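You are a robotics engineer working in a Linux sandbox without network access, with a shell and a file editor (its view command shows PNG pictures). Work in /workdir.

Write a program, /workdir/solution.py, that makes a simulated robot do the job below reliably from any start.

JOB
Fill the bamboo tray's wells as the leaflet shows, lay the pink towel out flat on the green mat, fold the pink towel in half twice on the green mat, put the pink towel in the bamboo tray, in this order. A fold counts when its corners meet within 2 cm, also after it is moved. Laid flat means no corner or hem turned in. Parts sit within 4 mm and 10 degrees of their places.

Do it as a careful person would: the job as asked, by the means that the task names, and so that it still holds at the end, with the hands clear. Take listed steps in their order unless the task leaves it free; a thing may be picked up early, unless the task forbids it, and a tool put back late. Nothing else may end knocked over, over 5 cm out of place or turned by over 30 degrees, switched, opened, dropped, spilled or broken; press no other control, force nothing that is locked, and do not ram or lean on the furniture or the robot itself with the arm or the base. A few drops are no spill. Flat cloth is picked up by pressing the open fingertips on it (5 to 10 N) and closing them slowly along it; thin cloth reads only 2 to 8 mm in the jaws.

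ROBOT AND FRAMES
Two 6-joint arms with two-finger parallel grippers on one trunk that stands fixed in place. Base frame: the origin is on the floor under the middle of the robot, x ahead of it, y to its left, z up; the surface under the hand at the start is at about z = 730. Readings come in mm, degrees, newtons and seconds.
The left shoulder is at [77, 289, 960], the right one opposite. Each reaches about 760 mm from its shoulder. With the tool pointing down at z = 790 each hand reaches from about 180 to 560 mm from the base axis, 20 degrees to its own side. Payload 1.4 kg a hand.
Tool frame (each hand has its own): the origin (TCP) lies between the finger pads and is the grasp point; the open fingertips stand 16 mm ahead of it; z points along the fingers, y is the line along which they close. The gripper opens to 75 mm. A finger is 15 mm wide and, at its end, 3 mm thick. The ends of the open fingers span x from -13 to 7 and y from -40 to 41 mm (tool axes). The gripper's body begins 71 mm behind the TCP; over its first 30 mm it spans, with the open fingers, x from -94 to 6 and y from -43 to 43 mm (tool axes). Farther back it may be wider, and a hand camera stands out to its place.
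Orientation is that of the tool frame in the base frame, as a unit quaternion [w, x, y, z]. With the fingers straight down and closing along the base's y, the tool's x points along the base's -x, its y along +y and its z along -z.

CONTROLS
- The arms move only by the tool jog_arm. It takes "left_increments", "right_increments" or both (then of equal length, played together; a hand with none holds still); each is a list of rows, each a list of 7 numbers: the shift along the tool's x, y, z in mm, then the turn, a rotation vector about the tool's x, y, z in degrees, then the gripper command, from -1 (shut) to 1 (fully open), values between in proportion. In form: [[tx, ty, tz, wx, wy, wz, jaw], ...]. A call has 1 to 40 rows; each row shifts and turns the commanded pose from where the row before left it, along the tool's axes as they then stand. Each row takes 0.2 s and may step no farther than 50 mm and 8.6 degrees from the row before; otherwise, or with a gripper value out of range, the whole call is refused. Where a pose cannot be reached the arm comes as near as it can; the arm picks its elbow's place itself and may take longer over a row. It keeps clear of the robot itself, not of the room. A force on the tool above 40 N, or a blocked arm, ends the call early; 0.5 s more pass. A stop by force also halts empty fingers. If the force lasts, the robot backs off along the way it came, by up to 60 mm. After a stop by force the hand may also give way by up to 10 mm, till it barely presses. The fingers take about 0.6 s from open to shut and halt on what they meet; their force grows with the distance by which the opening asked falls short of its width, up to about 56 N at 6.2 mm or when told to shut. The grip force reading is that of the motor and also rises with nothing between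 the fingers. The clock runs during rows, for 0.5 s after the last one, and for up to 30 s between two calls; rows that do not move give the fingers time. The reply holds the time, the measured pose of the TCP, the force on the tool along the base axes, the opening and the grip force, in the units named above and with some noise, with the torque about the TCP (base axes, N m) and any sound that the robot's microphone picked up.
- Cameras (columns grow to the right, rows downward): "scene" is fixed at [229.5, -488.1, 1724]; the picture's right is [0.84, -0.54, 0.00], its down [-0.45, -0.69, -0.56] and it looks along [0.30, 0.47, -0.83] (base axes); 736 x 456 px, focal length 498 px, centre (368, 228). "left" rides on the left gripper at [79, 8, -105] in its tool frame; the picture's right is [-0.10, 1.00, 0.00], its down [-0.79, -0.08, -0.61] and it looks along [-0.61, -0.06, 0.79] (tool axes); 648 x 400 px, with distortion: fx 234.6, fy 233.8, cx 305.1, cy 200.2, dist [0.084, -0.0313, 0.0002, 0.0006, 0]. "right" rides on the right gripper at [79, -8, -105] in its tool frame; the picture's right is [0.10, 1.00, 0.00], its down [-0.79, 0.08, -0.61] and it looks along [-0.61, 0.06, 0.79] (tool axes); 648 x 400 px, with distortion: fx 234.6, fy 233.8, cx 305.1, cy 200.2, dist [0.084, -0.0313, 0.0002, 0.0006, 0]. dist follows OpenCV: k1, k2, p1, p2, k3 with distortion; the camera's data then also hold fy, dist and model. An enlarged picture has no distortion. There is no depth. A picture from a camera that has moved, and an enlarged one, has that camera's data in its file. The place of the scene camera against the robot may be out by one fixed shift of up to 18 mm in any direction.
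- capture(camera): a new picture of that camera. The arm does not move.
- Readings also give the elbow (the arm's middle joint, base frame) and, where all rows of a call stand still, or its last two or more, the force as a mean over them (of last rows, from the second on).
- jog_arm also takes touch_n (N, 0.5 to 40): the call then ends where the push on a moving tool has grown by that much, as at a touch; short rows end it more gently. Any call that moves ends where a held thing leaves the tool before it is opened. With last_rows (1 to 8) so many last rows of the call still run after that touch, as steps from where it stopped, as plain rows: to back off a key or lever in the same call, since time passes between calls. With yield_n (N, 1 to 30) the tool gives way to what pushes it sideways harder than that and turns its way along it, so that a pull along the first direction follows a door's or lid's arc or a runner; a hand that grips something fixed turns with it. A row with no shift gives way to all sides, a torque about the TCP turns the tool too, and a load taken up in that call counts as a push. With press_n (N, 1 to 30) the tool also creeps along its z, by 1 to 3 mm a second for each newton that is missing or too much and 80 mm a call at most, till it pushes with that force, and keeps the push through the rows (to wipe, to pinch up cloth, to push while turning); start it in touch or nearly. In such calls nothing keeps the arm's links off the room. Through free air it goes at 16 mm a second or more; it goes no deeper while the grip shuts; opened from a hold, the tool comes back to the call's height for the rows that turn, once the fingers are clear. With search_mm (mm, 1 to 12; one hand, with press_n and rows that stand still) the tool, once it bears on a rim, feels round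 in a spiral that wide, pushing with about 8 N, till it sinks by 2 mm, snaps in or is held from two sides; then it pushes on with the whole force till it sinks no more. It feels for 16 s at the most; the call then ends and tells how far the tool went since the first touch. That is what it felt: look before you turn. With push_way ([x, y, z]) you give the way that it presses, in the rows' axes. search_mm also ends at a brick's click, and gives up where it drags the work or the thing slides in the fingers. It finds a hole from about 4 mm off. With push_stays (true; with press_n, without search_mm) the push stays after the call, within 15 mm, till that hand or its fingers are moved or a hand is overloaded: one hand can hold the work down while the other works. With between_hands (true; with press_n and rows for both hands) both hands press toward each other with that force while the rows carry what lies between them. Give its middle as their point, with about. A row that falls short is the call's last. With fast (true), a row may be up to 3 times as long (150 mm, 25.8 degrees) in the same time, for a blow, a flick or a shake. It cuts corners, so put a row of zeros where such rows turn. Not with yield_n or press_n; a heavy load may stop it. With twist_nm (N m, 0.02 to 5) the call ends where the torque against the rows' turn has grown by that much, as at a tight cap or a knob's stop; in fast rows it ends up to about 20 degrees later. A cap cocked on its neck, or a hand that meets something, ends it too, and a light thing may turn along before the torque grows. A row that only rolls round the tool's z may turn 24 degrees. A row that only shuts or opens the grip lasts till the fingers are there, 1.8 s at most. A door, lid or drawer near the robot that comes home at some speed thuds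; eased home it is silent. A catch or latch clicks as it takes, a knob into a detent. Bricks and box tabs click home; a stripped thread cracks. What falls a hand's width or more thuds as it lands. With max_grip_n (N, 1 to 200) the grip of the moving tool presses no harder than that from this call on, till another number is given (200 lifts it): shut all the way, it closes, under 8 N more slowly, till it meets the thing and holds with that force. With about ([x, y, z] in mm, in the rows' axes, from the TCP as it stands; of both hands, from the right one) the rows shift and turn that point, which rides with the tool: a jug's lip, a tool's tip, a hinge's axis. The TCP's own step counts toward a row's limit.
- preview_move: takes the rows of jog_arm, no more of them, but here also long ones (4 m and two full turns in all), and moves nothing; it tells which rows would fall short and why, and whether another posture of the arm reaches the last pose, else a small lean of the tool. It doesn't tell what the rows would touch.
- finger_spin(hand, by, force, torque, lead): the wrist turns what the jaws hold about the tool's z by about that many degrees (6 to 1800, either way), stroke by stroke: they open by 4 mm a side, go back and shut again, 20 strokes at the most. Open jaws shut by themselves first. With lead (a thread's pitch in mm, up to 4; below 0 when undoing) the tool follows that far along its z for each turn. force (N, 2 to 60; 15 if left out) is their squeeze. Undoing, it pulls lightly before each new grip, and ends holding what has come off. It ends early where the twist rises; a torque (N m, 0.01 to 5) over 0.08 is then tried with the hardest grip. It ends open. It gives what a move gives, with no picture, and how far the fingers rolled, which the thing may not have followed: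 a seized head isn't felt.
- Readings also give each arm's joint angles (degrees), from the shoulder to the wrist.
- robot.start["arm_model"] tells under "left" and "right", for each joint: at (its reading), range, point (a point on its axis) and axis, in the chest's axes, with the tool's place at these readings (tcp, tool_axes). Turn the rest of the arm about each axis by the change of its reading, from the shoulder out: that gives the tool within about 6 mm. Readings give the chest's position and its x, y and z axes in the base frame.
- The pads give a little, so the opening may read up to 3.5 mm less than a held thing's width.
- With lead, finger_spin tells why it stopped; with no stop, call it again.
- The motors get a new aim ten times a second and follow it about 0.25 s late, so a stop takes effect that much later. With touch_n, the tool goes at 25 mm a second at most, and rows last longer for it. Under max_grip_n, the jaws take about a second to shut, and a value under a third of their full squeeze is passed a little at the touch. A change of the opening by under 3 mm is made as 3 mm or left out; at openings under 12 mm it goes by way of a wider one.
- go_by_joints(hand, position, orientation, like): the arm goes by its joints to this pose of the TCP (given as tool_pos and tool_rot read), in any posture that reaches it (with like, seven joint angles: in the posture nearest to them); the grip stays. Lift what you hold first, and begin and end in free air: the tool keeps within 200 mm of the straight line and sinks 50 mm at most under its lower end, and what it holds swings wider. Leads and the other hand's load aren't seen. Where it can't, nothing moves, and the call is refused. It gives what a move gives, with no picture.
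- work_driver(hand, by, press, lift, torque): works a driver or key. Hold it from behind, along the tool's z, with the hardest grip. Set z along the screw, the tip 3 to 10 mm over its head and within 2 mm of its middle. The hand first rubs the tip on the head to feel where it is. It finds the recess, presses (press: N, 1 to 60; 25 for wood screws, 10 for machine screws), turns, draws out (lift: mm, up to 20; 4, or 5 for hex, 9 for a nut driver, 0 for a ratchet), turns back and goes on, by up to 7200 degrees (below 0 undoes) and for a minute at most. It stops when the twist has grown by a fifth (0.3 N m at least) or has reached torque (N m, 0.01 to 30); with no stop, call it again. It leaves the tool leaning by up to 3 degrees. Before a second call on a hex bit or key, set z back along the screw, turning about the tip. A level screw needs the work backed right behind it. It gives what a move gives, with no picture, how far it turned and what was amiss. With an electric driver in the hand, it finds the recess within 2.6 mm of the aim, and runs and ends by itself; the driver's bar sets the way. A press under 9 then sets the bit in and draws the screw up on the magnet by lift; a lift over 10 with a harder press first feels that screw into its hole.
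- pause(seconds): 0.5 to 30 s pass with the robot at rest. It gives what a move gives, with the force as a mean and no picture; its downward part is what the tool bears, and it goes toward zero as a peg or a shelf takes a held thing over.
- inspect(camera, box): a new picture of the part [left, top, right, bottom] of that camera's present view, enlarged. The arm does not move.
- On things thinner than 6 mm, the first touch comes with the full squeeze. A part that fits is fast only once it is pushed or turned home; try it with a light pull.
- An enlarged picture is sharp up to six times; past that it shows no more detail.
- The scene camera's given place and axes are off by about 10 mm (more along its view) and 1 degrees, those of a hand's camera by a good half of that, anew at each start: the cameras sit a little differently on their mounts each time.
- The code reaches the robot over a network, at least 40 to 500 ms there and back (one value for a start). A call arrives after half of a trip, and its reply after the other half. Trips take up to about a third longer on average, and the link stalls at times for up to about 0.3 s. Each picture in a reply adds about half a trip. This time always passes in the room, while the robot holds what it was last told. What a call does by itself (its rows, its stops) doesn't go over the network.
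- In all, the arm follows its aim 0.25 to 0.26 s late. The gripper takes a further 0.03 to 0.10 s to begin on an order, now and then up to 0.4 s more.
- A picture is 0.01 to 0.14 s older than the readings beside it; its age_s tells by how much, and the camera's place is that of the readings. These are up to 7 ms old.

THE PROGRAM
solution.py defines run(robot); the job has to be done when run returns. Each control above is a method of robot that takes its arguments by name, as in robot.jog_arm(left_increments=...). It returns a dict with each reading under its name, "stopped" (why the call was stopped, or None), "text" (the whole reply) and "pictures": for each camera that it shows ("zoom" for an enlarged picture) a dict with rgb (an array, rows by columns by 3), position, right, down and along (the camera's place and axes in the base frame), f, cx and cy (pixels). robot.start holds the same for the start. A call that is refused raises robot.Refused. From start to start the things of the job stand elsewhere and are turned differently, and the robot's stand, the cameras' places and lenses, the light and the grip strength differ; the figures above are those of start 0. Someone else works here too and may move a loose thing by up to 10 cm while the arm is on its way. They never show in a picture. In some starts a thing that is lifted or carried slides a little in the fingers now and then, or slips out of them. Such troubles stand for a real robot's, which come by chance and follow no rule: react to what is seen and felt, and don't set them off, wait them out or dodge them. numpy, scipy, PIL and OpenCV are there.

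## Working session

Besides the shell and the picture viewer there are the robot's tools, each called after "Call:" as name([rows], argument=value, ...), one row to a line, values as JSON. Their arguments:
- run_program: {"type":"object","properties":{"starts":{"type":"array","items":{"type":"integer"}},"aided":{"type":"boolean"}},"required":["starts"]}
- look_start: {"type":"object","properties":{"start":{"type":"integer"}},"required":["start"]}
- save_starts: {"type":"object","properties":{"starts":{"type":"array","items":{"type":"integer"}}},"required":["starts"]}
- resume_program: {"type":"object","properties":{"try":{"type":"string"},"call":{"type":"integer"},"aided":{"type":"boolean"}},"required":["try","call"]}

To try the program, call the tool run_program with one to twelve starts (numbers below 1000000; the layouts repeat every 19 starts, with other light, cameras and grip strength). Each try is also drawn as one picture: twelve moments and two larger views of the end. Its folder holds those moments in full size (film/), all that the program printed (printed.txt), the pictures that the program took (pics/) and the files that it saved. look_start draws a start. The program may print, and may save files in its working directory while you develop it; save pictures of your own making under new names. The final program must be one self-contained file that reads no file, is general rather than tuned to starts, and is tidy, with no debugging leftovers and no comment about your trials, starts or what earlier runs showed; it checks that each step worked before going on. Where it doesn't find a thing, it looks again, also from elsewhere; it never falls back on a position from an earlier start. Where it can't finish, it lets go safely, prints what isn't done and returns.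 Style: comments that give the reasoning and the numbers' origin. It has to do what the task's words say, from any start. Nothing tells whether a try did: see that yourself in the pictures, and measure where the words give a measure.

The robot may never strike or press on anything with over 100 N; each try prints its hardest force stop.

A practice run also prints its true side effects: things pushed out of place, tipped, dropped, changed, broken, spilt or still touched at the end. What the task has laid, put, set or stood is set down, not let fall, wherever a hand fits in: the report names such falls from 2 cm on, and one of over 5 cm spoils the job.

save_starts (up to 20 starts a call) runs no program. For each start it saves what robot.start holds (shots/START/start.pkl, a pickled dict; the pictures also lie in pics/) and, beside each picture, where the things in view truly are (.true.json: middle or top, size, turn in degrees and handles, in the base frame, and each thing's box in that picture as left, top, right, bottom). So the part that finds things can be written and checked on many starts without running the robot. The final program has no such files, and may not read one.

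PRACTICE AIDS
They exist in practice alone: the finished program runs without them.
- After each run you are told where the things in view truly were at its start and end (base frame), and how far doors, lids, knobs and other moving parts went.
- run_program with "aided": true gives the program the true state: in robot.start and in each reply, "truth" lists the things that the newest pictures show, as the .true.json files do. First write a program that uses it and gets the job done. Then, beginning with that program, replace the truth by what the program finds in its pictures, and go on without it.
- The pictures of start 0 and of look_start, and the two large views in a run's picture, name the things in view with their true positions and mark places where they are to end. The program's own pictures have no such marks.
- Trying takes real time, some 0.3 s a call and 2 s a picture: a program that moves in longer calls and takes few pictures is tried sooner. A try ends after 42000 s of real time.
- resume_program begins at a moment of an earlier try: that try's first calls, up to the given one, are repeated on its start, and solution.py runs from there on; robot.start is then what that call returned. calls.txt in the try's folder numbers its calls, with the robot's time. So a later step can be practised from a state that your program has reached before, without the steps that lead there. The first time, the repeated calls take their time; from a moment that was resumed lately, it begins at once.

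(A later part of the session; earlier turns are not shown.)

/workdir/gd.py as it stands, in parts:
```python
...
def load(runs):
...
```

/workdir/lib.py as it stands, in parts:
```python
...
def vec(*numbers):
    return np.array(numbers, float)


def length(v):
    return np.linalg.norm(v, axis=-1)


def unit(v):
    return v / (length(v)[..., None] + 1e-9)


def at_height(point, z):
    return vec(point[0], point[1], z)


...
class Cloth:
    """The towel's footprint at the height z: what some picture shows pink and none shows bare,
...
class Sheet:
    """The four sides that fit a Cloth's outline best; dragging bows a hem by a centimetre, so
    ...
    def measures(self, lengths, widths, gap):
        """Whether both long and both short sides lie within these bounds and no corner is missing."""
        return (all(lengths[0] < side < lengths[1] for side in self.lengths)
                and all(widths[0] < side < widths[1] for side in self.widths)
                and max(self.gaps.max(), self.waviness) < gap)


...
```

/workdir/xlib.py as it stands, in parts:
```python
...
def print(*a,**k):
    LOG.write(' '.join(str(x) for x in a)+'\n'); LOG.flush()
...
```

```bash
cd /workdir && python3 qs.py 109 | cut -c1-900
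```

```text
9_143 35 T 54 O 115* |F 5,-8 7,-6 d8 |U 4,-8 5,-8 -9,-5 m14 g15.3 |B 4,-7 5,-9 -15,-8 m20 |T 6,-10 6,-13 -10,-16 m19 g14.4 [DONE] ||undo3.6 43 I 65 O 111* |F 3,-8 5,-3 d4 |U 2,-9 3,-9 -12,-9 m15 g15.1 |B 2,-8 2,-9 -17,-8 m19 |T -4,-7 -2,-5 -16,1 m16 g17.1 [DONE] ||undo4.2 59 I(27,75) 60 60 H 42 O 60 O(27,100) 70 I 89 I 91 O 115* |F 3,-9 -1,-5 d19 |U -1,-4 -19,5 1,0 m21 g21.4
9_145 33 T 59 O 107 O 113* |F 2,-5 5,-6 d11 |U 1,-5 -83,-1 -70,-6 m84 g30.6 ||undo4.0 48 I 113* |F 3,-9 0,-4 d15 |U -1,-4 8,-2 -10,4 m19 g20.2 ||undo5.3 54 I 67 O 69 I 113* |F 0,-4 4,-8 d16 |U 0,-4 8,-1 -9,1 m17 g19.1 ||undo3.7 63 I 101 O 115* |F 4,-6 1,-3 d14 |U 1,-4 9,1 -6,5 m16 g17.0 |B 0,-4 8,2 -12,2 m20 |T 5,-4 10,-3 -5,4 m17 g17.6 [DONE]
9_147 32 T 63 O 116* |F 3,-6 3,-5 d8 |U 1,-7 9,-2 -7,0 m16 g16.9 |B 2,-7 9,-3 -9,-2 m18 |T 6,-7 11,-4 -5,-9 m17 g16.5 [DONE] fetch 39 O(27,50) 63 O(100,100)slip 30 T 50 H 49 I 52 O 71 I 55 O 100 O 108 I 112* |F 1,-9 32,25 d7 |U 1,-9 -30,29 -3,-11 m49 g5.5 g5.6 g4.7 g6.4 ||undo4.3 49 I 102 O 107 I 114* |F -27,15 1,-6 d11 |U -25,16 10,3 -7,3 m37 g17.4 |B -26,16 6,0 -13,0 m36 |T -9,15 -1,-3 -14,-7 m23 g13.7 [DONE]
9_148 29 T 60 O 109 108* |F 3,-5 9,-7 d4 |U 3,-5 -5,-6 -8,3 m14 g15.0 |B 1,-5 -7,-6 -17,0 m18 |T 13,-2 9,-1 0,-1 m13 g13.3 [DONE] fetch 30 fetch 33 fetch 29 fetch 32 fetch 32 fetch 46 H 48 O 56 H 43 O 60 O(100,100) 60 I 101 O 112* |F -1,-3 5,-4 d12 |U -2,-4 0,7 -13,8 m16 g17.5 |B -2,-4 -1,5 -16,7 m18 |T 11,1 9,7 -3,1 m14 g14.3 [DONE]
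9_150 33 T 69 O 114* |F 2,-5 3,-5 d10 |U 1,-4 7,-5 -9,-3 m16 g16.6 |B 1,-5 6,-7 -12,-6 m18 |T 11,-4 10,-14 -3,-16 m18 g14.4 [DONE] ||undo3.8 37 I 88 O 114* |F -2,-9 2,-8 d14 |U -2,-7 8,-1 -14,3 m22 g21.9 ||undo4.0 52 I 114* |F 2,-11 1,-7 d9 |U 2,-10 7,-9 -10,-5 m17 g18.7 |B 3,-10 8,-9 -13,-8 m21 |T 9,-9 13,-11 0,-13 m17 g14.2 [DONE] fetch 28 fetch 27 fetch 28 fetch 37 T 49 H 43 H 44 I 72 I 68 O 114 I
9_152 35 T 59 O 109 I 114* |F -1,-8 1,-7 d20 |U -1,-8 1,-5 -19,1 m21 g23.6 ||undo3.4 53 I 109 ! 112* |F 2,-8 1,-9 d8 |U 1,-9 4,-12 -12,-10 m16 g16.5 |B 1,-9 4,-12 -14,-11 m18 |T 13,-6 10,-13 -4,-15 m19 g13.3 [DONE] ||undo3.4 47 I 84 O 112* |F 0,-8 3,-3 d20 |U -1,-8 -3,-11 -17,-9 m19 g18.0 |B -1,-8 -5,-12 -19,-10 m22 |T 4,-4 -5,-17 -22,-21 m31 g28.3 ||undo3.0 46 I 54 H 39 O 50 H 46 I 90 I(27,100) 112 Oslip 50 H
9_153 31 T 58 O 116* |F 3,-8 3,-7 d5 |U 3,-8 11,-2 -5,-2 m16 g17.6 |B 2,-8 10,-5 -8,-4 m18 |T -5,-7 16,-4 1,1 m21 g20.7 ||undo3.6 44 I 63 H 51 H 63 O 114* |F 3,-3 0,-9 d11 |U 21,-4 0,-8 9,-6 m22 g13.7 |B 20,-6 0,-8 3,-10 m21 |T 1,-5 18,-9 5,-2 m20 g16.0 [DONE] fetch 40 H 48 O 67 O(100,100) 68 I 98 O 111 111* |F -4,25 -3,-8 d11 |U -10,-10 12,23 -13,-5 m40 g26.4
9_156 33 T 61 O 111 O 115* |F 1,-8 3,-5 d18 |U 1,-8 7,-5 -16,-2 m23 g24.6 ||undo3.6 63 I 87 O(27,50) 101 I 114 O 112* |F 1,-9 5,-10 I 115* |F -1,-11 2,-4 d18 |U -2,-10 11,-6 -12,-4 m23 g23.1 ||undo3.6 50 I 113* |F 6,-7 1,-9 d21 |U 1,-8 9,-2 -10,1 m19 g20.1 T 30 H 53 O 113 I 115 116 I 103 O 100 I 114* |F 4,-10 -3,-13 d22 |U -3,-13 5,-12 -13,-8 m18
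9_157 34 T 56 O 112* |F 3,-7 6,-5 d2 |U 2,-7 5,-1 -10,-1 m15 g15.9 |B 2,-7 5,-2 -12,-2 m17 |T 8,-2 6,-2 -4,1 m13 g14.2 [DONE] ||undo3.8 63 H 40 O 68 O(27,100) 84 I 115* |F -4,-11 -1,-6 d17 |U -4,-10 1,-9 -18,-7 m19 g21.6 ||undo3.8 54 I 114* |F 0,-3 -3,-9 d20 |U -2,-8 3,-10 -14,-8 m17 g17.4 |B -3,-9 2,-12 -17,-11 m20 |T 9,-2 6,-12 -10,-11 m21 g20.6 fetch 54 H 42 H 49 O 72 H 54 I 69 O 115* |F -2,-6 2,-3 d9 |U -1,-6 3,-8 -14,-7 m17
9_158 32 T 55 O(50,27) 111 I 111* |F 0,-12 3,-6 d20 |U -1,-12 2,-7 -17,-4 m19 g19.0 ||undo3.4 43 O 78 I 113* |F 1,-4 1,-13 d18 |U 1,-12 18,-9 -3,-8 m21 g21.8 ||undo2.8 45 I 71 I 75 O 81 H 45 I 83 I(27,100) 108 I 114 I 113* |F -1,-11 4,-13 d14 |U 0,-11 10,-6 -9,2 m21 g19.3 ||undo3.6 48 I 80 O 113* |F -1,-3 3,-9 d12 |U -1,-2 -34,0 -70,10 m71 g0.9 g1.9 g1.1 g2.8 ||undo3.6 47 I
9_159 30 T 65 O 116* |F 2,-5 4,-4 d20 |U 1,-5 7,-5 -6,-5 m13 g14.4 |B 1,-5 6,-6 -8,-7 m14 |T 8,-2 8,-10 -7,-17 m21 g16.6 [DONE] fetch 32 T 31 H 46 I 44 O 90 I 112* |F -2,-13 4,-9 d7 |U -2,-12 7,-4 -8,0 m16 g16.2 |B -3,-13 6,-6 -11,-3 m17 |T -6,-15 7,-6 -5,-1 m16 g15.6 [DONE] ||undo3.7 39 I(27,75) 59 O 115* |F 3,-5 -1,-10 d18 |U 0,-10 6,-2 -7,4 m16 g19.1 ||undo2.2 48 O 70 I 69 I(27,100) 61 H 61 O 68 O(100,100)
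9_160 35 T 62 O 114 I 115* |F -2,-11 -1,-7 d17 |U -2,-12 1,-12 -21,-7 m22 g23.1 ||undo3.4 41 I 114* |F 5,-5 2,-15 d9 |U 2,-14 -8,-17 5,-18 m19 g14.6 |B 3,-14 -10,-19 6,-19 m21 |T 7,-12 1,-21 -12,-25 m27 g21.9 fetch 27 fetch 30 fetch 29 fetch rim 29 fetch 29 fetch 28 fetch 29 fetch 29 fetch 21 T 30 H 28 H 54 O 83 I(27,50) 112* |F -1,-12 -4,-15 d14 |U -5,-15 3,-7 -14,0 m18 g21.5 ||undo3.7
```

```bash
cd /workdir && awk '/^FLAP_INSET/,/^def unfold/' p6_105.txt | head -70; cat t105.py; python3 t105.py | tail -30
```

```text
FLAP_INSET, FLAP_SIDE, FLAP_OPENING = 30, 60, 54


def fold_across(rig, cloth, strip):
    """The second fold. The left hand pinches a ridge across both layers at the strip's right end
    and turns that end over onto the left one. False if it cannot reach."""
    def inside(corner, hem, inset):
        return corner + FLAP_SIDE * hem + inset * np.cross(Z, hem)

    def aim(picture, point):
        corner, hem = corner_seen(picture, mat, strip.corners[0, 0] + point - plan.point, -strip.along, hems[0])
        note("AIM", (inside(corner, hem, FLAP_INSET) - point) @ np.stack([strip.along, strip.across]).T, wrap(bearing(hem) - bearing(hems[0])))  # DEV
        return inside(corner, hem, FLAP_INSET), wrap(bearing(hem) - bearing(hems[0]))

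    # The strip is a little bowed, so each end is reckoned from its own hem.
    mat, hems = rig.calibration.mat, unit(strip.corners[:, 1] - strip.corners[:, 0])
    plan = plan_pinch(rig, "left", inside(strip.corners[0, 0], hems[0], FLAP_INSET), bearing(hems[0]))
    if plan.cost == math.inf:
        return False
    rig.travel({"right": rest_pose("right")})
    if not pinch(rig, cloth, plan, FLAP_OPENING, 10, 200, aim):
        return True
    start, axes = at_height(tip_of(rig, "left"), MAT_Z), rig.pose("left")[1]

    def way(corner, hem, *stages):
        """Let go, the ridge and the flap beyond it unroll by their length less what has slipped
        under the fingertips. The farther the hand leans over, the less the two layers part in doing
        so; 55 degrees is all that the gripper's body allows at the table."""
        goal = inside(corner, hem, 11.5 - FLAP_INSET - FLAP_OPENING / 2)
        return [(start + part * (goal - start) + z * Z, leaning(attitude(bearing(heading)), np.cross(heading, Z), lean))
                for part, z, lean in stages for heading in [(1 - part) * -axes[:, 0] + part * hem]]

    # Two layers read 6 mm or more in the jaws, and one 4 mm; then the end is put back.
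    if not (bring(rig, {"left": [(start + 12 * strip.along + 35 * Z, axes)]}, 70) and rig.width["left"] > 5):
        note("BACK", rig.width["left"])  # DEV
        carry(rig, {"left": [(start - 5 * strip.along + 15 * Z, axes)]}, 90)
        return True
    # The pinch drags the strip by about 15 mm, so its left end is measured when the hand is nearly there.
    corner = strip.corners[1, 0] + start - plan.point - 15 * strip.along
    if bring(rig, {"left": way(corner, hems[1], (0.2, 88, 16), (0.45, 110, 38), (0.75, 82, 55),
                               (0.9, 52, 55), (0.99, 36, 55))}, 100, rest=2):
        guess = corner  # DEV
        corner, hem = corner_seen(rig.look("left"), mat, corner, strip.along, hems[1])
        dev_end(rig, strip, guess, corner, wrap(bearing(hem) - bearing(hems[1])))  # DEV
        down, = way(corner, hem, (1, 23, 55))
        if bring(rig, {"left": [down]}, 40, rest=1):
            rig.settle({"left": within_reach(rig, "left", *down)}, 2, 2)
            note("W", rig.width["left"], tip_of(rig, "left") - down[0])  # DEV
            let_go(rig, ["left"])
            dev_look(rig, "unrolled", strip.along)  # DEV
    return True


def unfold(rig, cloth, packet, work):
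import pickle,numpy as np,re
from lib import *
np.set_printoptions(suppress=True,linewidth=200,precision=1)
R=pickle.load(open('flips.pkl','rb')); F=pickle.load(open('flats.pkl','rb')); rows=[]
for d in R:
    if int(d['run'][:3])<104: continue
    B,S,E,U=(d[k][d['idx']] for k in 'BSEU'); al=unit(at_height(B[0]+B[1]-B[2]-B[3],0)); A=np.stack([al,np.cross(al,Z)]).T
    m=lambda P:(P[:2]@A).mean(0); q=(U-U[0])@A
    if d['back'] or abs(q[3,0]-q[2,0])>30 or abs(q[1]).max()>20 or abs((B[2]-B[3])@A).max()>16 or q[3,0]>q[2,0] or abs(q[2]).max()>40: continue
    f=[f for f in F if f['run']==d['run'] and f['flat'] and f['n']<d['n']][-1]
    log=[l for l in open(f"runs/{d['run']}/log.txt") if ' SPREAD ' in l and int(l.split()[0][1:])<f['n']]
    rows.append(dict(run=int(d['run'][:3]),gap=q[2,0]-q[3,0],S=q[1,0]+q[2,0]-q[3,0],out=1.0*('True' in log[-1]),near=f['L'][0],far=f['L'][1],late=(m(U)-m(E))[0],drag=(m(B)-m(S))[0],in3=((d['t0']-B[2])@A)[0],in4=((d['t0']-B[3])@A)[0],
      r=((B[2]-B[3])@A)[0],l=((B[1]-B[0])@A)[0],rx=((B[2]-B[3])@A)[1],lx=((B[1]-B[0])@A)[1],len1=length(B[0]-B[3]),len2=length(B[1]-B[2]),x3=((d['t0']-B[2])@A)[1],x4=((d['t0']-B[3])@A)[1],mx=max(length(a-b) for a in q for b in q)))
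X={k:np.array([r[k] for r in rows]) for k in rows[0]}; X['new']=1.0*(X['run']>=108)
def fit(y,names):
    M=np.c_[np.ones(len(y)),np.column_stack([X[n]-X[n].mean() for n in names])]; w=np.ones(len(y))
    for _ in range(10):
        b=np.linalg.lstsq(M*w[:,None],y*w,rcond=None)[0]; r=y-M@b; w=1/np.sqrt(1+(r/6)**2)
    se=r.std()*np.sqrt(np.diag(np.linalg.inv(M.T@M)))
    return ' '.join(f'{n} {x:.2f}±{e:.2f}' for n,x,e in zip(['c']+names,b,se))+f" sd {y.std():.1f} -> {r.std():.1f}"
if __name__=='__main__':
  print(len(rows))
  for o in(0,1):
    m=(X['out']==o); print('out',o,m.sum(),{k:(round(X[k][m].mean(),1),round(X[k][m].std(),1)) for k in X if k not in('run','out')})
  for names in(['out','new'],['out','new','drag'],['new','r','l'],['new','r','drag','late'],['new','r','drag','in4','len1','len2','near','far','out','x3','x4']): print('gap',fit(X['gap'],names))
  for names in(['out','new'],['new','r','in3','in4','x3','x4','len1','len2','out']): print('drag',fit(X['drag'],names))
104
out 0 46 {'gap': (np.float64(16.5), np.float64(4.5)), 'S': (np.float64(15.4), np.float64(3.5)), 'near': (np.float64(406.8), np.float64(4.8)), 'far': (np.float64(417.9), np.float64(3.8)), 'late': (np.float64(5.6), np.float64(3.9)), 'drag': (np.float64(19.1), np.float64(5.0)), 'in3': (np.float64(29.4), np.float64(2.9)), 'in4': (np.float64(31.8), np.float64(2.5)), 'r': (np.float64(2.4), np.float64(3.2)), 'l': (np.float64(-0.3), np.float64(2.3)), 'rx': (np.float64(-7.3), np.float64(2.8)), 'lx': (np.float64(-9.9), np.float64(2.9)), 'len1': (np.float64(415.7), np.float64(2.1)), 'len2': (np.float64(413.0), np.float64(1.7)), 'x3': (np.float64(51.5), np.float64(4.6)), 'x4': (np.float64(44.2), np.float64(4.0)), 'mx': (np.float64(20.5), np.float64(4.1)), 'new': (np.float64(0.5), np.float64(0.5))}
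out 1 58 {'gap': (np.float64(14.4), np.float64(5.6)), 'S': (np.float64(14.6), np.float64(4.7)), 'near': (np.float64(416.2), np.float64(4.5)), 'far': (np.float64(407.4), np.float64(5.3)), 'late': (np.float64(7.0), np.float64(4.4)), 'drag': (np.float64(16.6), np.float64(5.1)), 'in3': (np.float64(28.5), np.float64(2.7)), 'in4': (np.float64(32.6), np.float64(3.0)), 'r': (np.float64(4.1), np.float64(2.7)), 'l': (np.float64(1.2), np.float64(2.3)), 'rx': (np.float64(-6.3), np.float64(4.0)), 'lx': (np.float64(-7.3), np.float64(2.1)), 'len1': (np.float64(415.8), np.float64(2.2)), 'len2': (np.float64(412.9), np.float64(1.5)), 'x3': (np.float64(50.8), np.float64(3.6)), 'x4': (np.float64(44.5), np.float64(5.1)), 'mx': (np.float64(18.9), np.float64(4.6)), 'new': (np.float64(0.4), np.float64(0.5))}
gap c 14.97±0.48 out -2.69±0.96 new 3.46±0.96 sd 5.2 -> 4.9
gap c 15.18±0.41 out -0.78±0.85 new 3.58±0.82 drag 0.47±0.08 sd 5.2 -> 4.2
gap c 15.05±0.43 new 3.00±0.88 r -0.59±0.18 l -0.39±0.22 sd 5.2 -> 4.4
gap c 15.17±0.38 new 2.77±0.83 r -0.62±0.13 drag 0.42±0.08 late -0.05±0.10 sd 5.2 -> 3.9
gap c 15.29±0.36 new 3.54±0.84 r -0.30±0.20 drag 0.38±0.10 in4 -0.30±0.19 len1 -0.26±0.26 len2 -0.09±0.24 near 0.18±0.09 far -0.04±0.08 out -2.39±1.43 x3 -0.10±0.12 x4 -0.07±0.11 sd 5.2 -> 3.6
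drag c 17.64±0.50 out -4.29±1.01 new 1.07±1.01 sd 5.2 -> 5.1
drag c 17.86±0.37 new 0.82±0.82 r -0.66±nan in3 -0.23±nan in4 -0.89±nan x3 -0.22±0.13 x4 -0.07±0.12 len1 1.20±0.24 len2 -0.76±0.24 out -1.43±0.80 sd 5.2 -> 3.7/workdir/t105.py:19: RuntimeWarning: invalid value encountered in sqrt
  se=r.std()*np.sqrt(np.diag(np.linalg.inv(M.T@M)))
```

```bash
cd /workdir && cat fl.py; cat qs.py; cat devhead.py | head -80
```

```text
"""table of all flips with true layer identities -> flips.pkl"""
import pickle,glob,sys,numpy as np,re
from lib import *
def corners(k):
    for t in k['truth'] or []:
        if t['name']=='pink towel' and 'own_corners' in t: return np.array(t['own_corners'],float)
def matc(k):
    for t in k['truth']:
        if t['name']=='green mat' and 'top' in t: return np.array(t['top'],float)
def cal(k,mat): return to_base(mat,corners(k)-at_height(matc(k),0))
def rows(runs):
  out=[]
  for r in runs:
    for f in sorted(glob.glob(f'runs/{r}_*/kept.pkl')):
        K=pickle.load(open(f,'rb')); log=open(f.replace('kept.pkl','log.txt')).read().split('\n')
        for i,k in enumerate(K):
            if k['tag']!='unrolled': continue
            si=next(j for j in range(i,-1,-1) if K[j]['tag']=='shut'); s=K[si]
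            b=next(x for x in K[si::-1] if x['tag']=='cloth'); e=next(x for x in K[i::-1] if x['tag']=='end')
            mat=k['state'][Calibration.MAT]; B,S,E,U=(cal(x,mat) for x in(b,s,e,k))
            o=np.argsort(B[:,1]); R,L=o[:2],o[2:]
            hem={0:1,1:0,2:3,3:2}
            L1,L2=sorted(L,key=lambda j:B[j,2]+U[j,2]+E[j,2]+B[hem[j],2]-0.3*U[hem[j],2]); L4,L3=hem[L1],hem[L2]
            d=dict(run=f.split('/')[1],n=k['n'],B=B,S=S,E=E,U=U,idx=[L1,L2,L3,L4],t0=s['tip'],w0=s['width'],te=e['tip'],we=e['width'])
            d['back']=any(x['tag']=='end' for x in K[max(0,si-14):si] if x['n']>s['n']-45)
            nxt=next((j for j in range(i+1,len(K)) if K[j]['tag']=='unrolled'),len(K))
            fr=next((j for j in range(i,nxt) if K[j]['tag']=='free'),None)
            if fr is not None:
                sj=next(j for j in range(fr,-1,-1) if K[j]['tag']=='shut'); cj=next(j for j in range(sj,-1,-1) if K[j]['tag']=='cloth')
                d.update(T=cal(K[fr],mat),P=cal(K[cj],mat),PS=cal(K[sj],mat),tp=K[sj]['tip'],wp=K[sj]['width'],outP=K[cj]['outline'],toolp=K[sj]['tool'],np_=K[sj]['n'],ncl=K[cj]['n'])
                tj=next((j for j in range(fr,nxt) if K[j]['tag']=='cloth'),None)
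                if tj: d.update(T2=cal(K[tj],mat),outT=K[tj]['outline'])
            uj=next((j for j in range(i,nxt) if K[j]['tag']=='cloth'),None)
            if uj: d.update(outU=K[uj]['outline'],U2=cal(K[uj],mat))
            d['outB']=b['outline']; out.append(d)
  return out
if __name__=='__main__':
    R=rows(sys.argv[1:]); pickle.dump(R,open('flips.pkl','wb')); print(len(R))
"""qs.py run...: one line per fold attempt"""
import re,glob,sys
for f in sorted(sum((glob.glob(f'runs/{r}_*/log.txt') for r in sys.argv[1:]),[])):
    L=open(f).read().split('\n'); out=f.split('/')[1][2:].replace('start','')
    for l in L:
        t=l.split(' ',2)[-1]
        q=lambda:' '.join(f'{a},{b}' for a,b,c in re.findall(r'\((-?\d+), (-?\d+), (-?\d+)\)',t)[1:])+' m'+t.split('max ')[1]
        if t.startswith('VAR'): out+=' '+t[4:].replace('skew ','k')
        elif t.startswith('PAIR'): pass
        elif t.startswith('TOW '): out+=' T'
        elif t.startswith('SPREAD'): out+=' '+('O' if 'True' in t else 'I')+('' if '(27, 27)' in t or '(' not in t else t[t.index('('):].replace(' ',''))
        elif t.startswith('HEAD'): out+=' H'+t.split()[1]+':'
        elif t.startswith('SCRAMBLE'): out+=' |'+t.split()[1]
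        elif t.startswith('SLIPPED'): out+='slip'
        elif t.startswith('RIM'): out+=' rim'
        elif t.startswith('FLAT'): out+='*'
        elif t.startswith('LEAN'): out+=' |F'
        elif t.startswith('F1'): out+=' '+','.join(t.split()[1:])
        elif t.startswith('W '): pass
        elif t.startswith('Q unrolled'): out+=' |U '+q()
        elif t.startswith('Q before'): out+=' |B '+q()
        elif t.startswith('Q free'): out+=' |T '+q()
        elif t.startswith('GAP'): out+=' g'+t.split()[1]
        elif t.startswith('UNDO'): out+=' ||undo'+t.split()[2]
        elif t.startswith('BACK'): out+=' BACK'+t.split()[1]
        elif t.startswith('FETCH'): out+=' fetch'
        elif t.startswith('DONE'): out+=' [DONE]'
        elif t.startswith('SHAKE'): out+=' H'
        elif t.startswith('END drag'): out+=' d%.0f'%float(t.split()[2])
        elif t.startswith('OPEN'): out+=' O'
        elif t.startswith('ONE'): out+=' ONE'
        elif t.startswith('SHEET 0'): out+=' '+t.split()[3]
        elif t.startswith('TROUBLE'): out+=' !'
    print(out)
import pickle as _pk, time as _time, os as _os, traceback as _tb, copy as _copy
import numpy as _np
_np.set_printoptions(suppress=True, linewidth=200, precision=1)
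_LOG=open('log.txt','w'); _KEPT=[]; _STATES={}; _D={'n':0,'t':0,'truth':None,'rig':None,'t0':_time.time()}
def note(*a):
    _LOG.write(f"#{_D['n']} {_D['t']:.0f}s "+' '.join(str(round(x,1)) if isinstance(x,float) else str(x) for x in a)+'\n'); _LOG.flush()
def keep(tag,picture,**extra):
    d={k:v for k,v in picture.__dict__.items() if k!='rgb'}
    d.update(extra); d.update(tag=tag,n=_D['n'],truth=_D['truth'],rgb=picture.rgb.round().astype('uint8'))
    import cv2
    d['rgb']=cv2.imencode('.png',d['rgb'])[1]
    if _D['rig'] is not None: d['state']=_D['rig'].calibration.state.copy()
    _KEPT.append(d)
def truth(name,key='centre'):
    for t in _D['truth'] or []:
        if t['name']==name and key in t: return _np.array(t[key])
class Proxy:
    def __init__(s,robot): s._r=robot; s.start=robot.start; s.Refused=robot.Refused; _D['truth']=robot.start.get('truth')
    def __getattr__(s,name):
        f=getattr(s._r,name)
        def call(**k):
            if _D['rig'] is not None:
                _STATES[_D['n']]=_copy.deepcopy({a:b for a,b in _D['rig'].__dict__.items() if a not in('robot','reply','calibration')}|{'cal':_D['rig'].calibration.__dict__})
            _D['n']+=1; r=f(**k); _D['t']=r.get('t',_D['t'])
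            if r.get('truth'):
                old={(t['name'],'centre' in t):t for t in _D['truth'] or []}; old.update({(t['name'],'centre' in t):t for t in r['truth']}); _D['truth']=list(old.values())
            if name not in('capture','inspect'):
                extra=[l[:170] for l in r['text'].split('\n') if not l.startswith(('left_','right_','chest','t:','right joints','left joints'))]
                hs=[h for h in('left','right') if h+'_increments' in k]
                note('  jog',len(k.get(hs[0]+'_increments')) if hs else name,{a:b for a,b in k.items() if 'incr' not in a} or '',*[f"{h[0]} {r[h+'_tool_pos']} F{r[h+'_ft_force']} w{r[h+'_width']} g{r[h+'_gripper_force']}" for h in hs],extra or '')
            return r
        return call
def scene(rig,tag='scene',P=None,rad=300):
    if P is None: d=rig.robot.capture(camera='scene')['pictures']['scene']; rig.scene0={k:v for k,v in d.items() if k!='rgb'}
    else:
        c=rig.scene0; dd=_np.array(P,float)-c['position']; z=dd@c['along']; u=c['cx']+c['f']*(dd@c['right'])/z; v=c['cy']+c['f']*(dd@c['down'])/z; r=c['f']*rad/z
        u=min(max(u,20),716); v=min(max(v,20),436)
        d=rig.robot.inspect(camera='scene',box=[int(x) for x in(max(0,u-r),max(0,v-r*.62),min(736,u+r),min(456,v+r*.62))])['pictures']['zoom']
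    keep(tag,Picture(d))
def make_rig(robot,resume=None):
    robot=Proxy(robot)
    if resume is None:
        rig=Rig(robot); rig.scene0={k:v for k,v in robot.start['pictures']['scene'].items() if k!='rgb'}
    else:
        st=_pk.load(open(f'/workdir/runs/{resume[0]}/states.pkl','rb'))[resume[1]]
        rig=Rig.__new__(Rig); rig.calibration=Calibration.__new__(Calibration); rig.calibration.__dict__.update(st.pop('cal')); rig.__dict__.update(st); rig.robot=robot; _D['n']=resume[1]
        rig._read(robot.start); rig.aim=dict(rig.joints)
    _D['rig']=rig; return rig
def finish():
    if _D['rig'] is not None: _STATES[_D['n']]=_copy.deepcopy({a:b for a,b in _D['rig'].__dict__.items() if a not in('robot','reply','calibration')}|{'cal':_D['rig'].calibration.__dict__})
    note('real time',_time.time()-_D['t0']); _pk.dump(_KEPT,open('kept.pkl','wb')); _pk.dump(_STATES,open('states.pkl','wb'))
```

```bash
cd /workdir && cat > t106.py <<'E'
"""does the packet's length tell how far L3 overhangs L1/L2?"""
import pickle,numpy as np
from lib import *
np.set_printoptions(suppress=True,linewidth=200,precision=1)
R=pickle.load(open('flips.pkl','rb'))
for key,ck in(('outU','U2'),('outT','T2')):
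    rows=[]
    for d in R:
        if key not in d or int(d['run'][:3])<104: continue
        C=d[ck][d['idx']]; c=Cloth.__new__(Cloth); c.outline=d[key]
        sh=Sheet(c,unit(at_height(C.mean(0)-c.outline.mean(0),0)))
        if not sh.measures((185,240),(122,175),30): continue
        q=(C-C[0])@np.stack([sh.along,sh.across]).T
        if abs(q).max()>30: continue
        P=C[:,:2]; mx=max(length(a-b) for a in P for b in P)
        rows.append((sh.lengths[0],sh.lengths[1],q[1,0],q[2,0],q[3,0],mx,sh.widths[1],q[1,1],q[2,1],q[3,1]))
    X=np.array(rows); print(key,len(X),X.mean(0),X.std(0))
    over=X[:,3]-np.minimum(0,X[:,2])
    m=X[:,3]>np.maximum(0,X[:,2])
    for nm,y in(('L3-L2',X[:,3]-X[:,2]),('L3-L1',X[:,3]),('over',over)):
        M=np.c_[np.ones(m.sum()),X[m,0]-210,X[m,1]-210]; b=np.linalg.lstsq(M,y[m],rcond=None)[0]
        print(nm,m.sum(),b.round(2),'sd',y[m].std().round(1),'->',(y[m]-M@b).std().round(1))
    o=np.argsort(-over)[:14]; print(np.c_[X[o],over[o]])
E
python3 t106.py
```

```text
outU 114 [217.6 205.6  -0.9   6.8  -8.2  20.5 143.9  -8.   -4.1  -0.3] [5.3 3.1 4.  9.  8.  5.7 4.9 4.4 7.  7.9]
L3-L2 87 [3.5 1.1 0.2] sd 8.1 -> 6.6
L3-L1 87 [2.  1.  0.2] sd 7.0 -> 5.5
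over 87 [3.9 1.1 0.3] sd 7.8 -> 6.3
[[215.  208.3 -24.8  10.3  -6.7  37.4 141.8  16.    3.2   3.5  35.1]
 [224.  206.6  -2.5  26.   12.9  29.7 144.5  -9.9  -1.4  -2.7  28.5]
 [225.1 204.5   0.4  26.    8.4  27.7 149.2 -12.   -1.3   8.6  26. ]
 [224.3 205.7  -3.8  22.1   3.4  30.8 154.4 -15.8   0.9   6.8  25.9]
 [219.5 200.   -0.4  24.9   6.1  31.2 152.6  -6.   12.4  16.6  25.3]
 [229.  201.6  -1.4  23.7   1.1  27.8 140.9  -4.9   7.1  14.   25.1]
 [226.3 200.7  -2.3  22.3   3.5  27.8 146.7  -5.9   7.   11.9  24.6]
 [226.9 198.   -0.1  24.3   8.6  26.4 140.5  -3.    7.   13.6  24.4]
 [225.5 203.6  -3.4  20.6  -3.3  24.1 140.7  -8.9  -9.9  -6.9  24. ]
 [225.6 203.9   2.5  23.9  10.9  24.1 138.2  -9.1  -3.2  -2.5  23.9]
 [226.6 203.7  -0.3  23.3   7.1  25.1 150.   -4.    4.5  16.6  23.6]
 [231.  202.6  -7.1  16.   -4.   24.7 143.7  -9.9  -1.2  -3.   23.1]
 [218.4 208.   -9.9  13.1 -13.5  40.3 152.5 -10.2  22.9  -4.8  23. ]
 [221.4 208.9  -1.   20.5   8.2  21.6 142.6  -7.9  -5.5  -7.   21.5]]
outT 44 [215.3 209.7   5.9   8.2  -3.9  19.7 139.9  -4.8  -6.3  -5.6] [6.  5.9 6.4 7.8 8.2 5.1 5.6 6.4 7.8 9.3]
L3-L2 19 [13.2 -0.3  0.1] sd 9.6 -> 9.5
L3-L1 19 [13.1  0.2 -0. ] sd 5.7 -> 5.5
over 19 [15.1  0.1 -0. ] sd 7.0 -> 7.0
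[[221.9 213.2  -7.6  29.7  11.5  37.7 133.3  -9.4 -14.7 -10.5  37.3]
 [214.7 206.1  -3.2  19.6   3.4  24.7 144.8  -5.6   4.1  10.7  22.8]
 [222.  208.   -2.3  18.9   2.8  21.4 131.3 -10.5 -10.1 -10.7  21.2]
 [208.  211.5  -4.3  16.3   0.9  21.2 137.7  -7.4  -2.5   1.1  20.6]
 [219.8 210.3   1.4  19.9   3.4  20.1 142.  -11.1  -3.    7.8  19.9]
 [214.8 214.8  -0.3  18.1   7.9  19.2 136.7  -5.1   0.4   1.   18.4]
 [208.3 212.7   1.1  18.2   5.1  20.1 137.5  -5.   -8.5  -1.9  18.2]
 [222.1 199.9  12.5  18.    7.9  19.2 136.   -3.5  -6.8 -15.1  18. ]
 [200.8 192.6  -3.   13.   -3.   17.9 131.4  -7.2 -11.7 -17.6  16. ]
 [223.3 216.9  12.7  13.8  -0.7  16.4 140.1  -6.9  -8.8 -15.1  13.8]
 [215.7 211.3   9.2  13.2   0.2  17.  132.6  -8.8 -10.8 -13.   13.2]
 [200.8 207.9  -5.7   7.2  -4.8  16.4 134.3 -15.4  -6.1  -1.5  12.8]
 [215.1 199.5   6.   12.1  -3.7  19.2 139.2  -0.7   0.6  11.5  12.1]
 [216.6 212.1   7.3  11.1  -1.9  13.6 143.2  -6.   -1.5   2.5  11.1]]
```

```bash
cd /workdir && cat >> t106.py <<'E'
    if key=='outU':
        hid=np.minimum(0,X[:,2])<X[:,4]-2
        vis=np.array([max(length(vec(*a)-vec(x[4],x[9])) for a in((0,0),(x[2],x[7]),(x[3],x[8]))) for x in X])
        for lo,hi in((0,210),(210,214),(214,217),(217,220),(220,222),(222,224),(224,226),(226,240)):
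            m=(X[:,0]>=lo)&(X[:,0]<hi)&(vis<19.5)
            print(lo,hi,m.sum(),'true>20:',(X[m,5]>20).sum(),'over',np.sort(over[m]).round().astype(int).tolist())
E
python3 t106.py | grep -E '^[0-9]'; cat t103.py | head -30
```

```text
0 210 5 true>20: 0 over [-5, -4, -2, -2, 0]
210 214 18 true>20: 1 over [-9, -7, -5, -4, -3, -3, -2, -1, 0, 1, 2, 3, 5, 5, 5, 5, 7, 20]
214 217 13 true>20: 1 over [-1, 2, 2, 3, 4, 5, 5, 5, 6, 6, 9, 9, 18]
217 220 12 true>20: 1 over [4, 7, 7, 7, 8, 8, 9, 9, 10, 10, 11, 21]
220 222 9 true>20: 3 over [0, 9, 9, 9, 11, 18, 21, 21, 21]
222 224 5 true>20: 2 over [4, 9, 11, 20, 28]
224 226 2 true>20: 1 over [11, 24]
226 240 3 true>20: 3 over [20, 24, 25]
import pickle,numpy as np,itertools,sys,re
from lib import *
np.set_printoptions(suppress=True,linewidth=220,precision=1)
R=pickle.load(open('flips.pkl','rb')); rows=[]
def sheet(o,way):
    c=Cloth.__new__(Cloth); c.outline=o; return Sheet(c,way)
for d in R:
    if 'T2' not in d or d['run'][:3]=='108': continue
    U,P,PS,T=(d[k][d['idx']] for k in('U','P','PS','T2'))
    def frame(o,C):
        c=C.mean(0)-o.mean(0); sh=sheet(o,turn(Z*-35)@unit(at_height(c,0))); return sh,np.stack([sh.along,sh.across]).T
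    su,AU=frame(d['outU'],d['U2']); sp,AP=frame(d['outP'],P); st,AT=frame(d['outT'],T)
    u,p,t=(U-U[0])@AU,(P-P[0])@AP,(T-T[0])@AT
    if abs(p).max()>30: continue
    pin=(d['tp']-P[0])@AP; f=lambda v:' '.join(f'{a:3.0f},{b:3.0f}' for a,b in np.reshape(v,(-1,2)))
    mx=max(length(a-b) for a in t for b in t)
    rows.append(dict(run=d['run'],u=u,p=p,t=t,pin=pin,w=d['wp'],mx=mx,dir0=bearing(sp.along),dir1=bearing(st.along),ps=(PS-d['tp'])@AP,z=PS[:,2]-730))
if __name__=='__main__':
  for r in sorted(rows,key=lambda r:r['pin'][1]):
    print(r['run'][:3]+r['run'][9:].ljust(4),'P',f(r['p'][1:]),'| dT',f((r['t']-r['p'])[1:]),'| m%2.0f'%r['mx'],'pin',f(r['pin']),'w%.1f'%r['w'],'dir %4.0f %4.0f'%(r['dir0'],r['dir1']),'| shut',f(r['ps']))
  D=np.array([(r['t']-r['p'])[1:].ravel() for r in rows]); print(len(D),D.mean(0),D.std(0))
  D=np.array([(r['p']-r['u'])[1:].ravel() for r in rows]); print(len(D),D.mean(0),D.std(0))
```

```bash
cd /workdir && python3 - <<'E'
from t105 import *
for r in (104,105,106,108,109):
    m=X['run']==r; print(r,m.sum(),*[f"{k} {X[k][m].mean():.1f}±{X[k][m].std():.1f}" for k in('r','l','rx','lx','drag','gap','mx','out')])
E
grep -n "SKEW" -B2 -A3 p6_104.txt | head -40
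```

```text
104 13 r 6.5±2.0 l 3.2±2.5 rx -7.9±3.2 lx -8.0±1.9 drag 13.2±2.5 gap 9.4±3.5 mx 17.8±3.3 out 0.6±0.5
105 25 r 3.5±2.1 l 0.2±1.9 rx -8.3±3.3 lx -9.3±3.1 drag 16.3±4.9 gap 13.1±5.0 mx 20.1±4.8 out 0.7±0.5
106 18 r 2.8±2.3 l -0.1±1.8 rx -5.9±3.1 lx -8.1±2.0 drag 22.1±2.8 gap 17.9±4.3 mx 23.6±4.1 out 0.4±0.5
108 14 r 1.8±5.2 l 0.7±2.7 rx -4.8±5.0 lx -7.4±1.7 drag 15.6±3.5 gap 18.2±5.0 mx 18.9±5.1 out 0.6±0.5
109 34 r 3.0±2.2 l 0.0±2.2 rx -6.3±2.5 lx -8.6±3.2 drag 19.1±5.5 gap 16.6±3.8 mx 18.1±2.8 out 0.5±0.5
393-# one. So that the two pairs of corners share that, the first fold sets its top layer about 5 mm to
394-# the left: the jaws close askew by this many degrees, and so join the halves that far apart.
395:SKEW = 6
396-
397-
398-def fold_along(rig, cloth, sheet, work):
--
406-        return (ends[0][0] + ends[1][0]) / 2 if whole else point, 0
407-
408:    plans = [plan_pinch(rig, hand, end - 14 * SIDE[hand] * sheet.along, bearing(-SIDE[hand] * sheet.along) + SKEW)
409-             for hand, end in zip(HANDS, sheet.corners.mean(1)[::-1])]
410-    if max(plan.cost for plan in plans) == math.inf:
411-        return False
```

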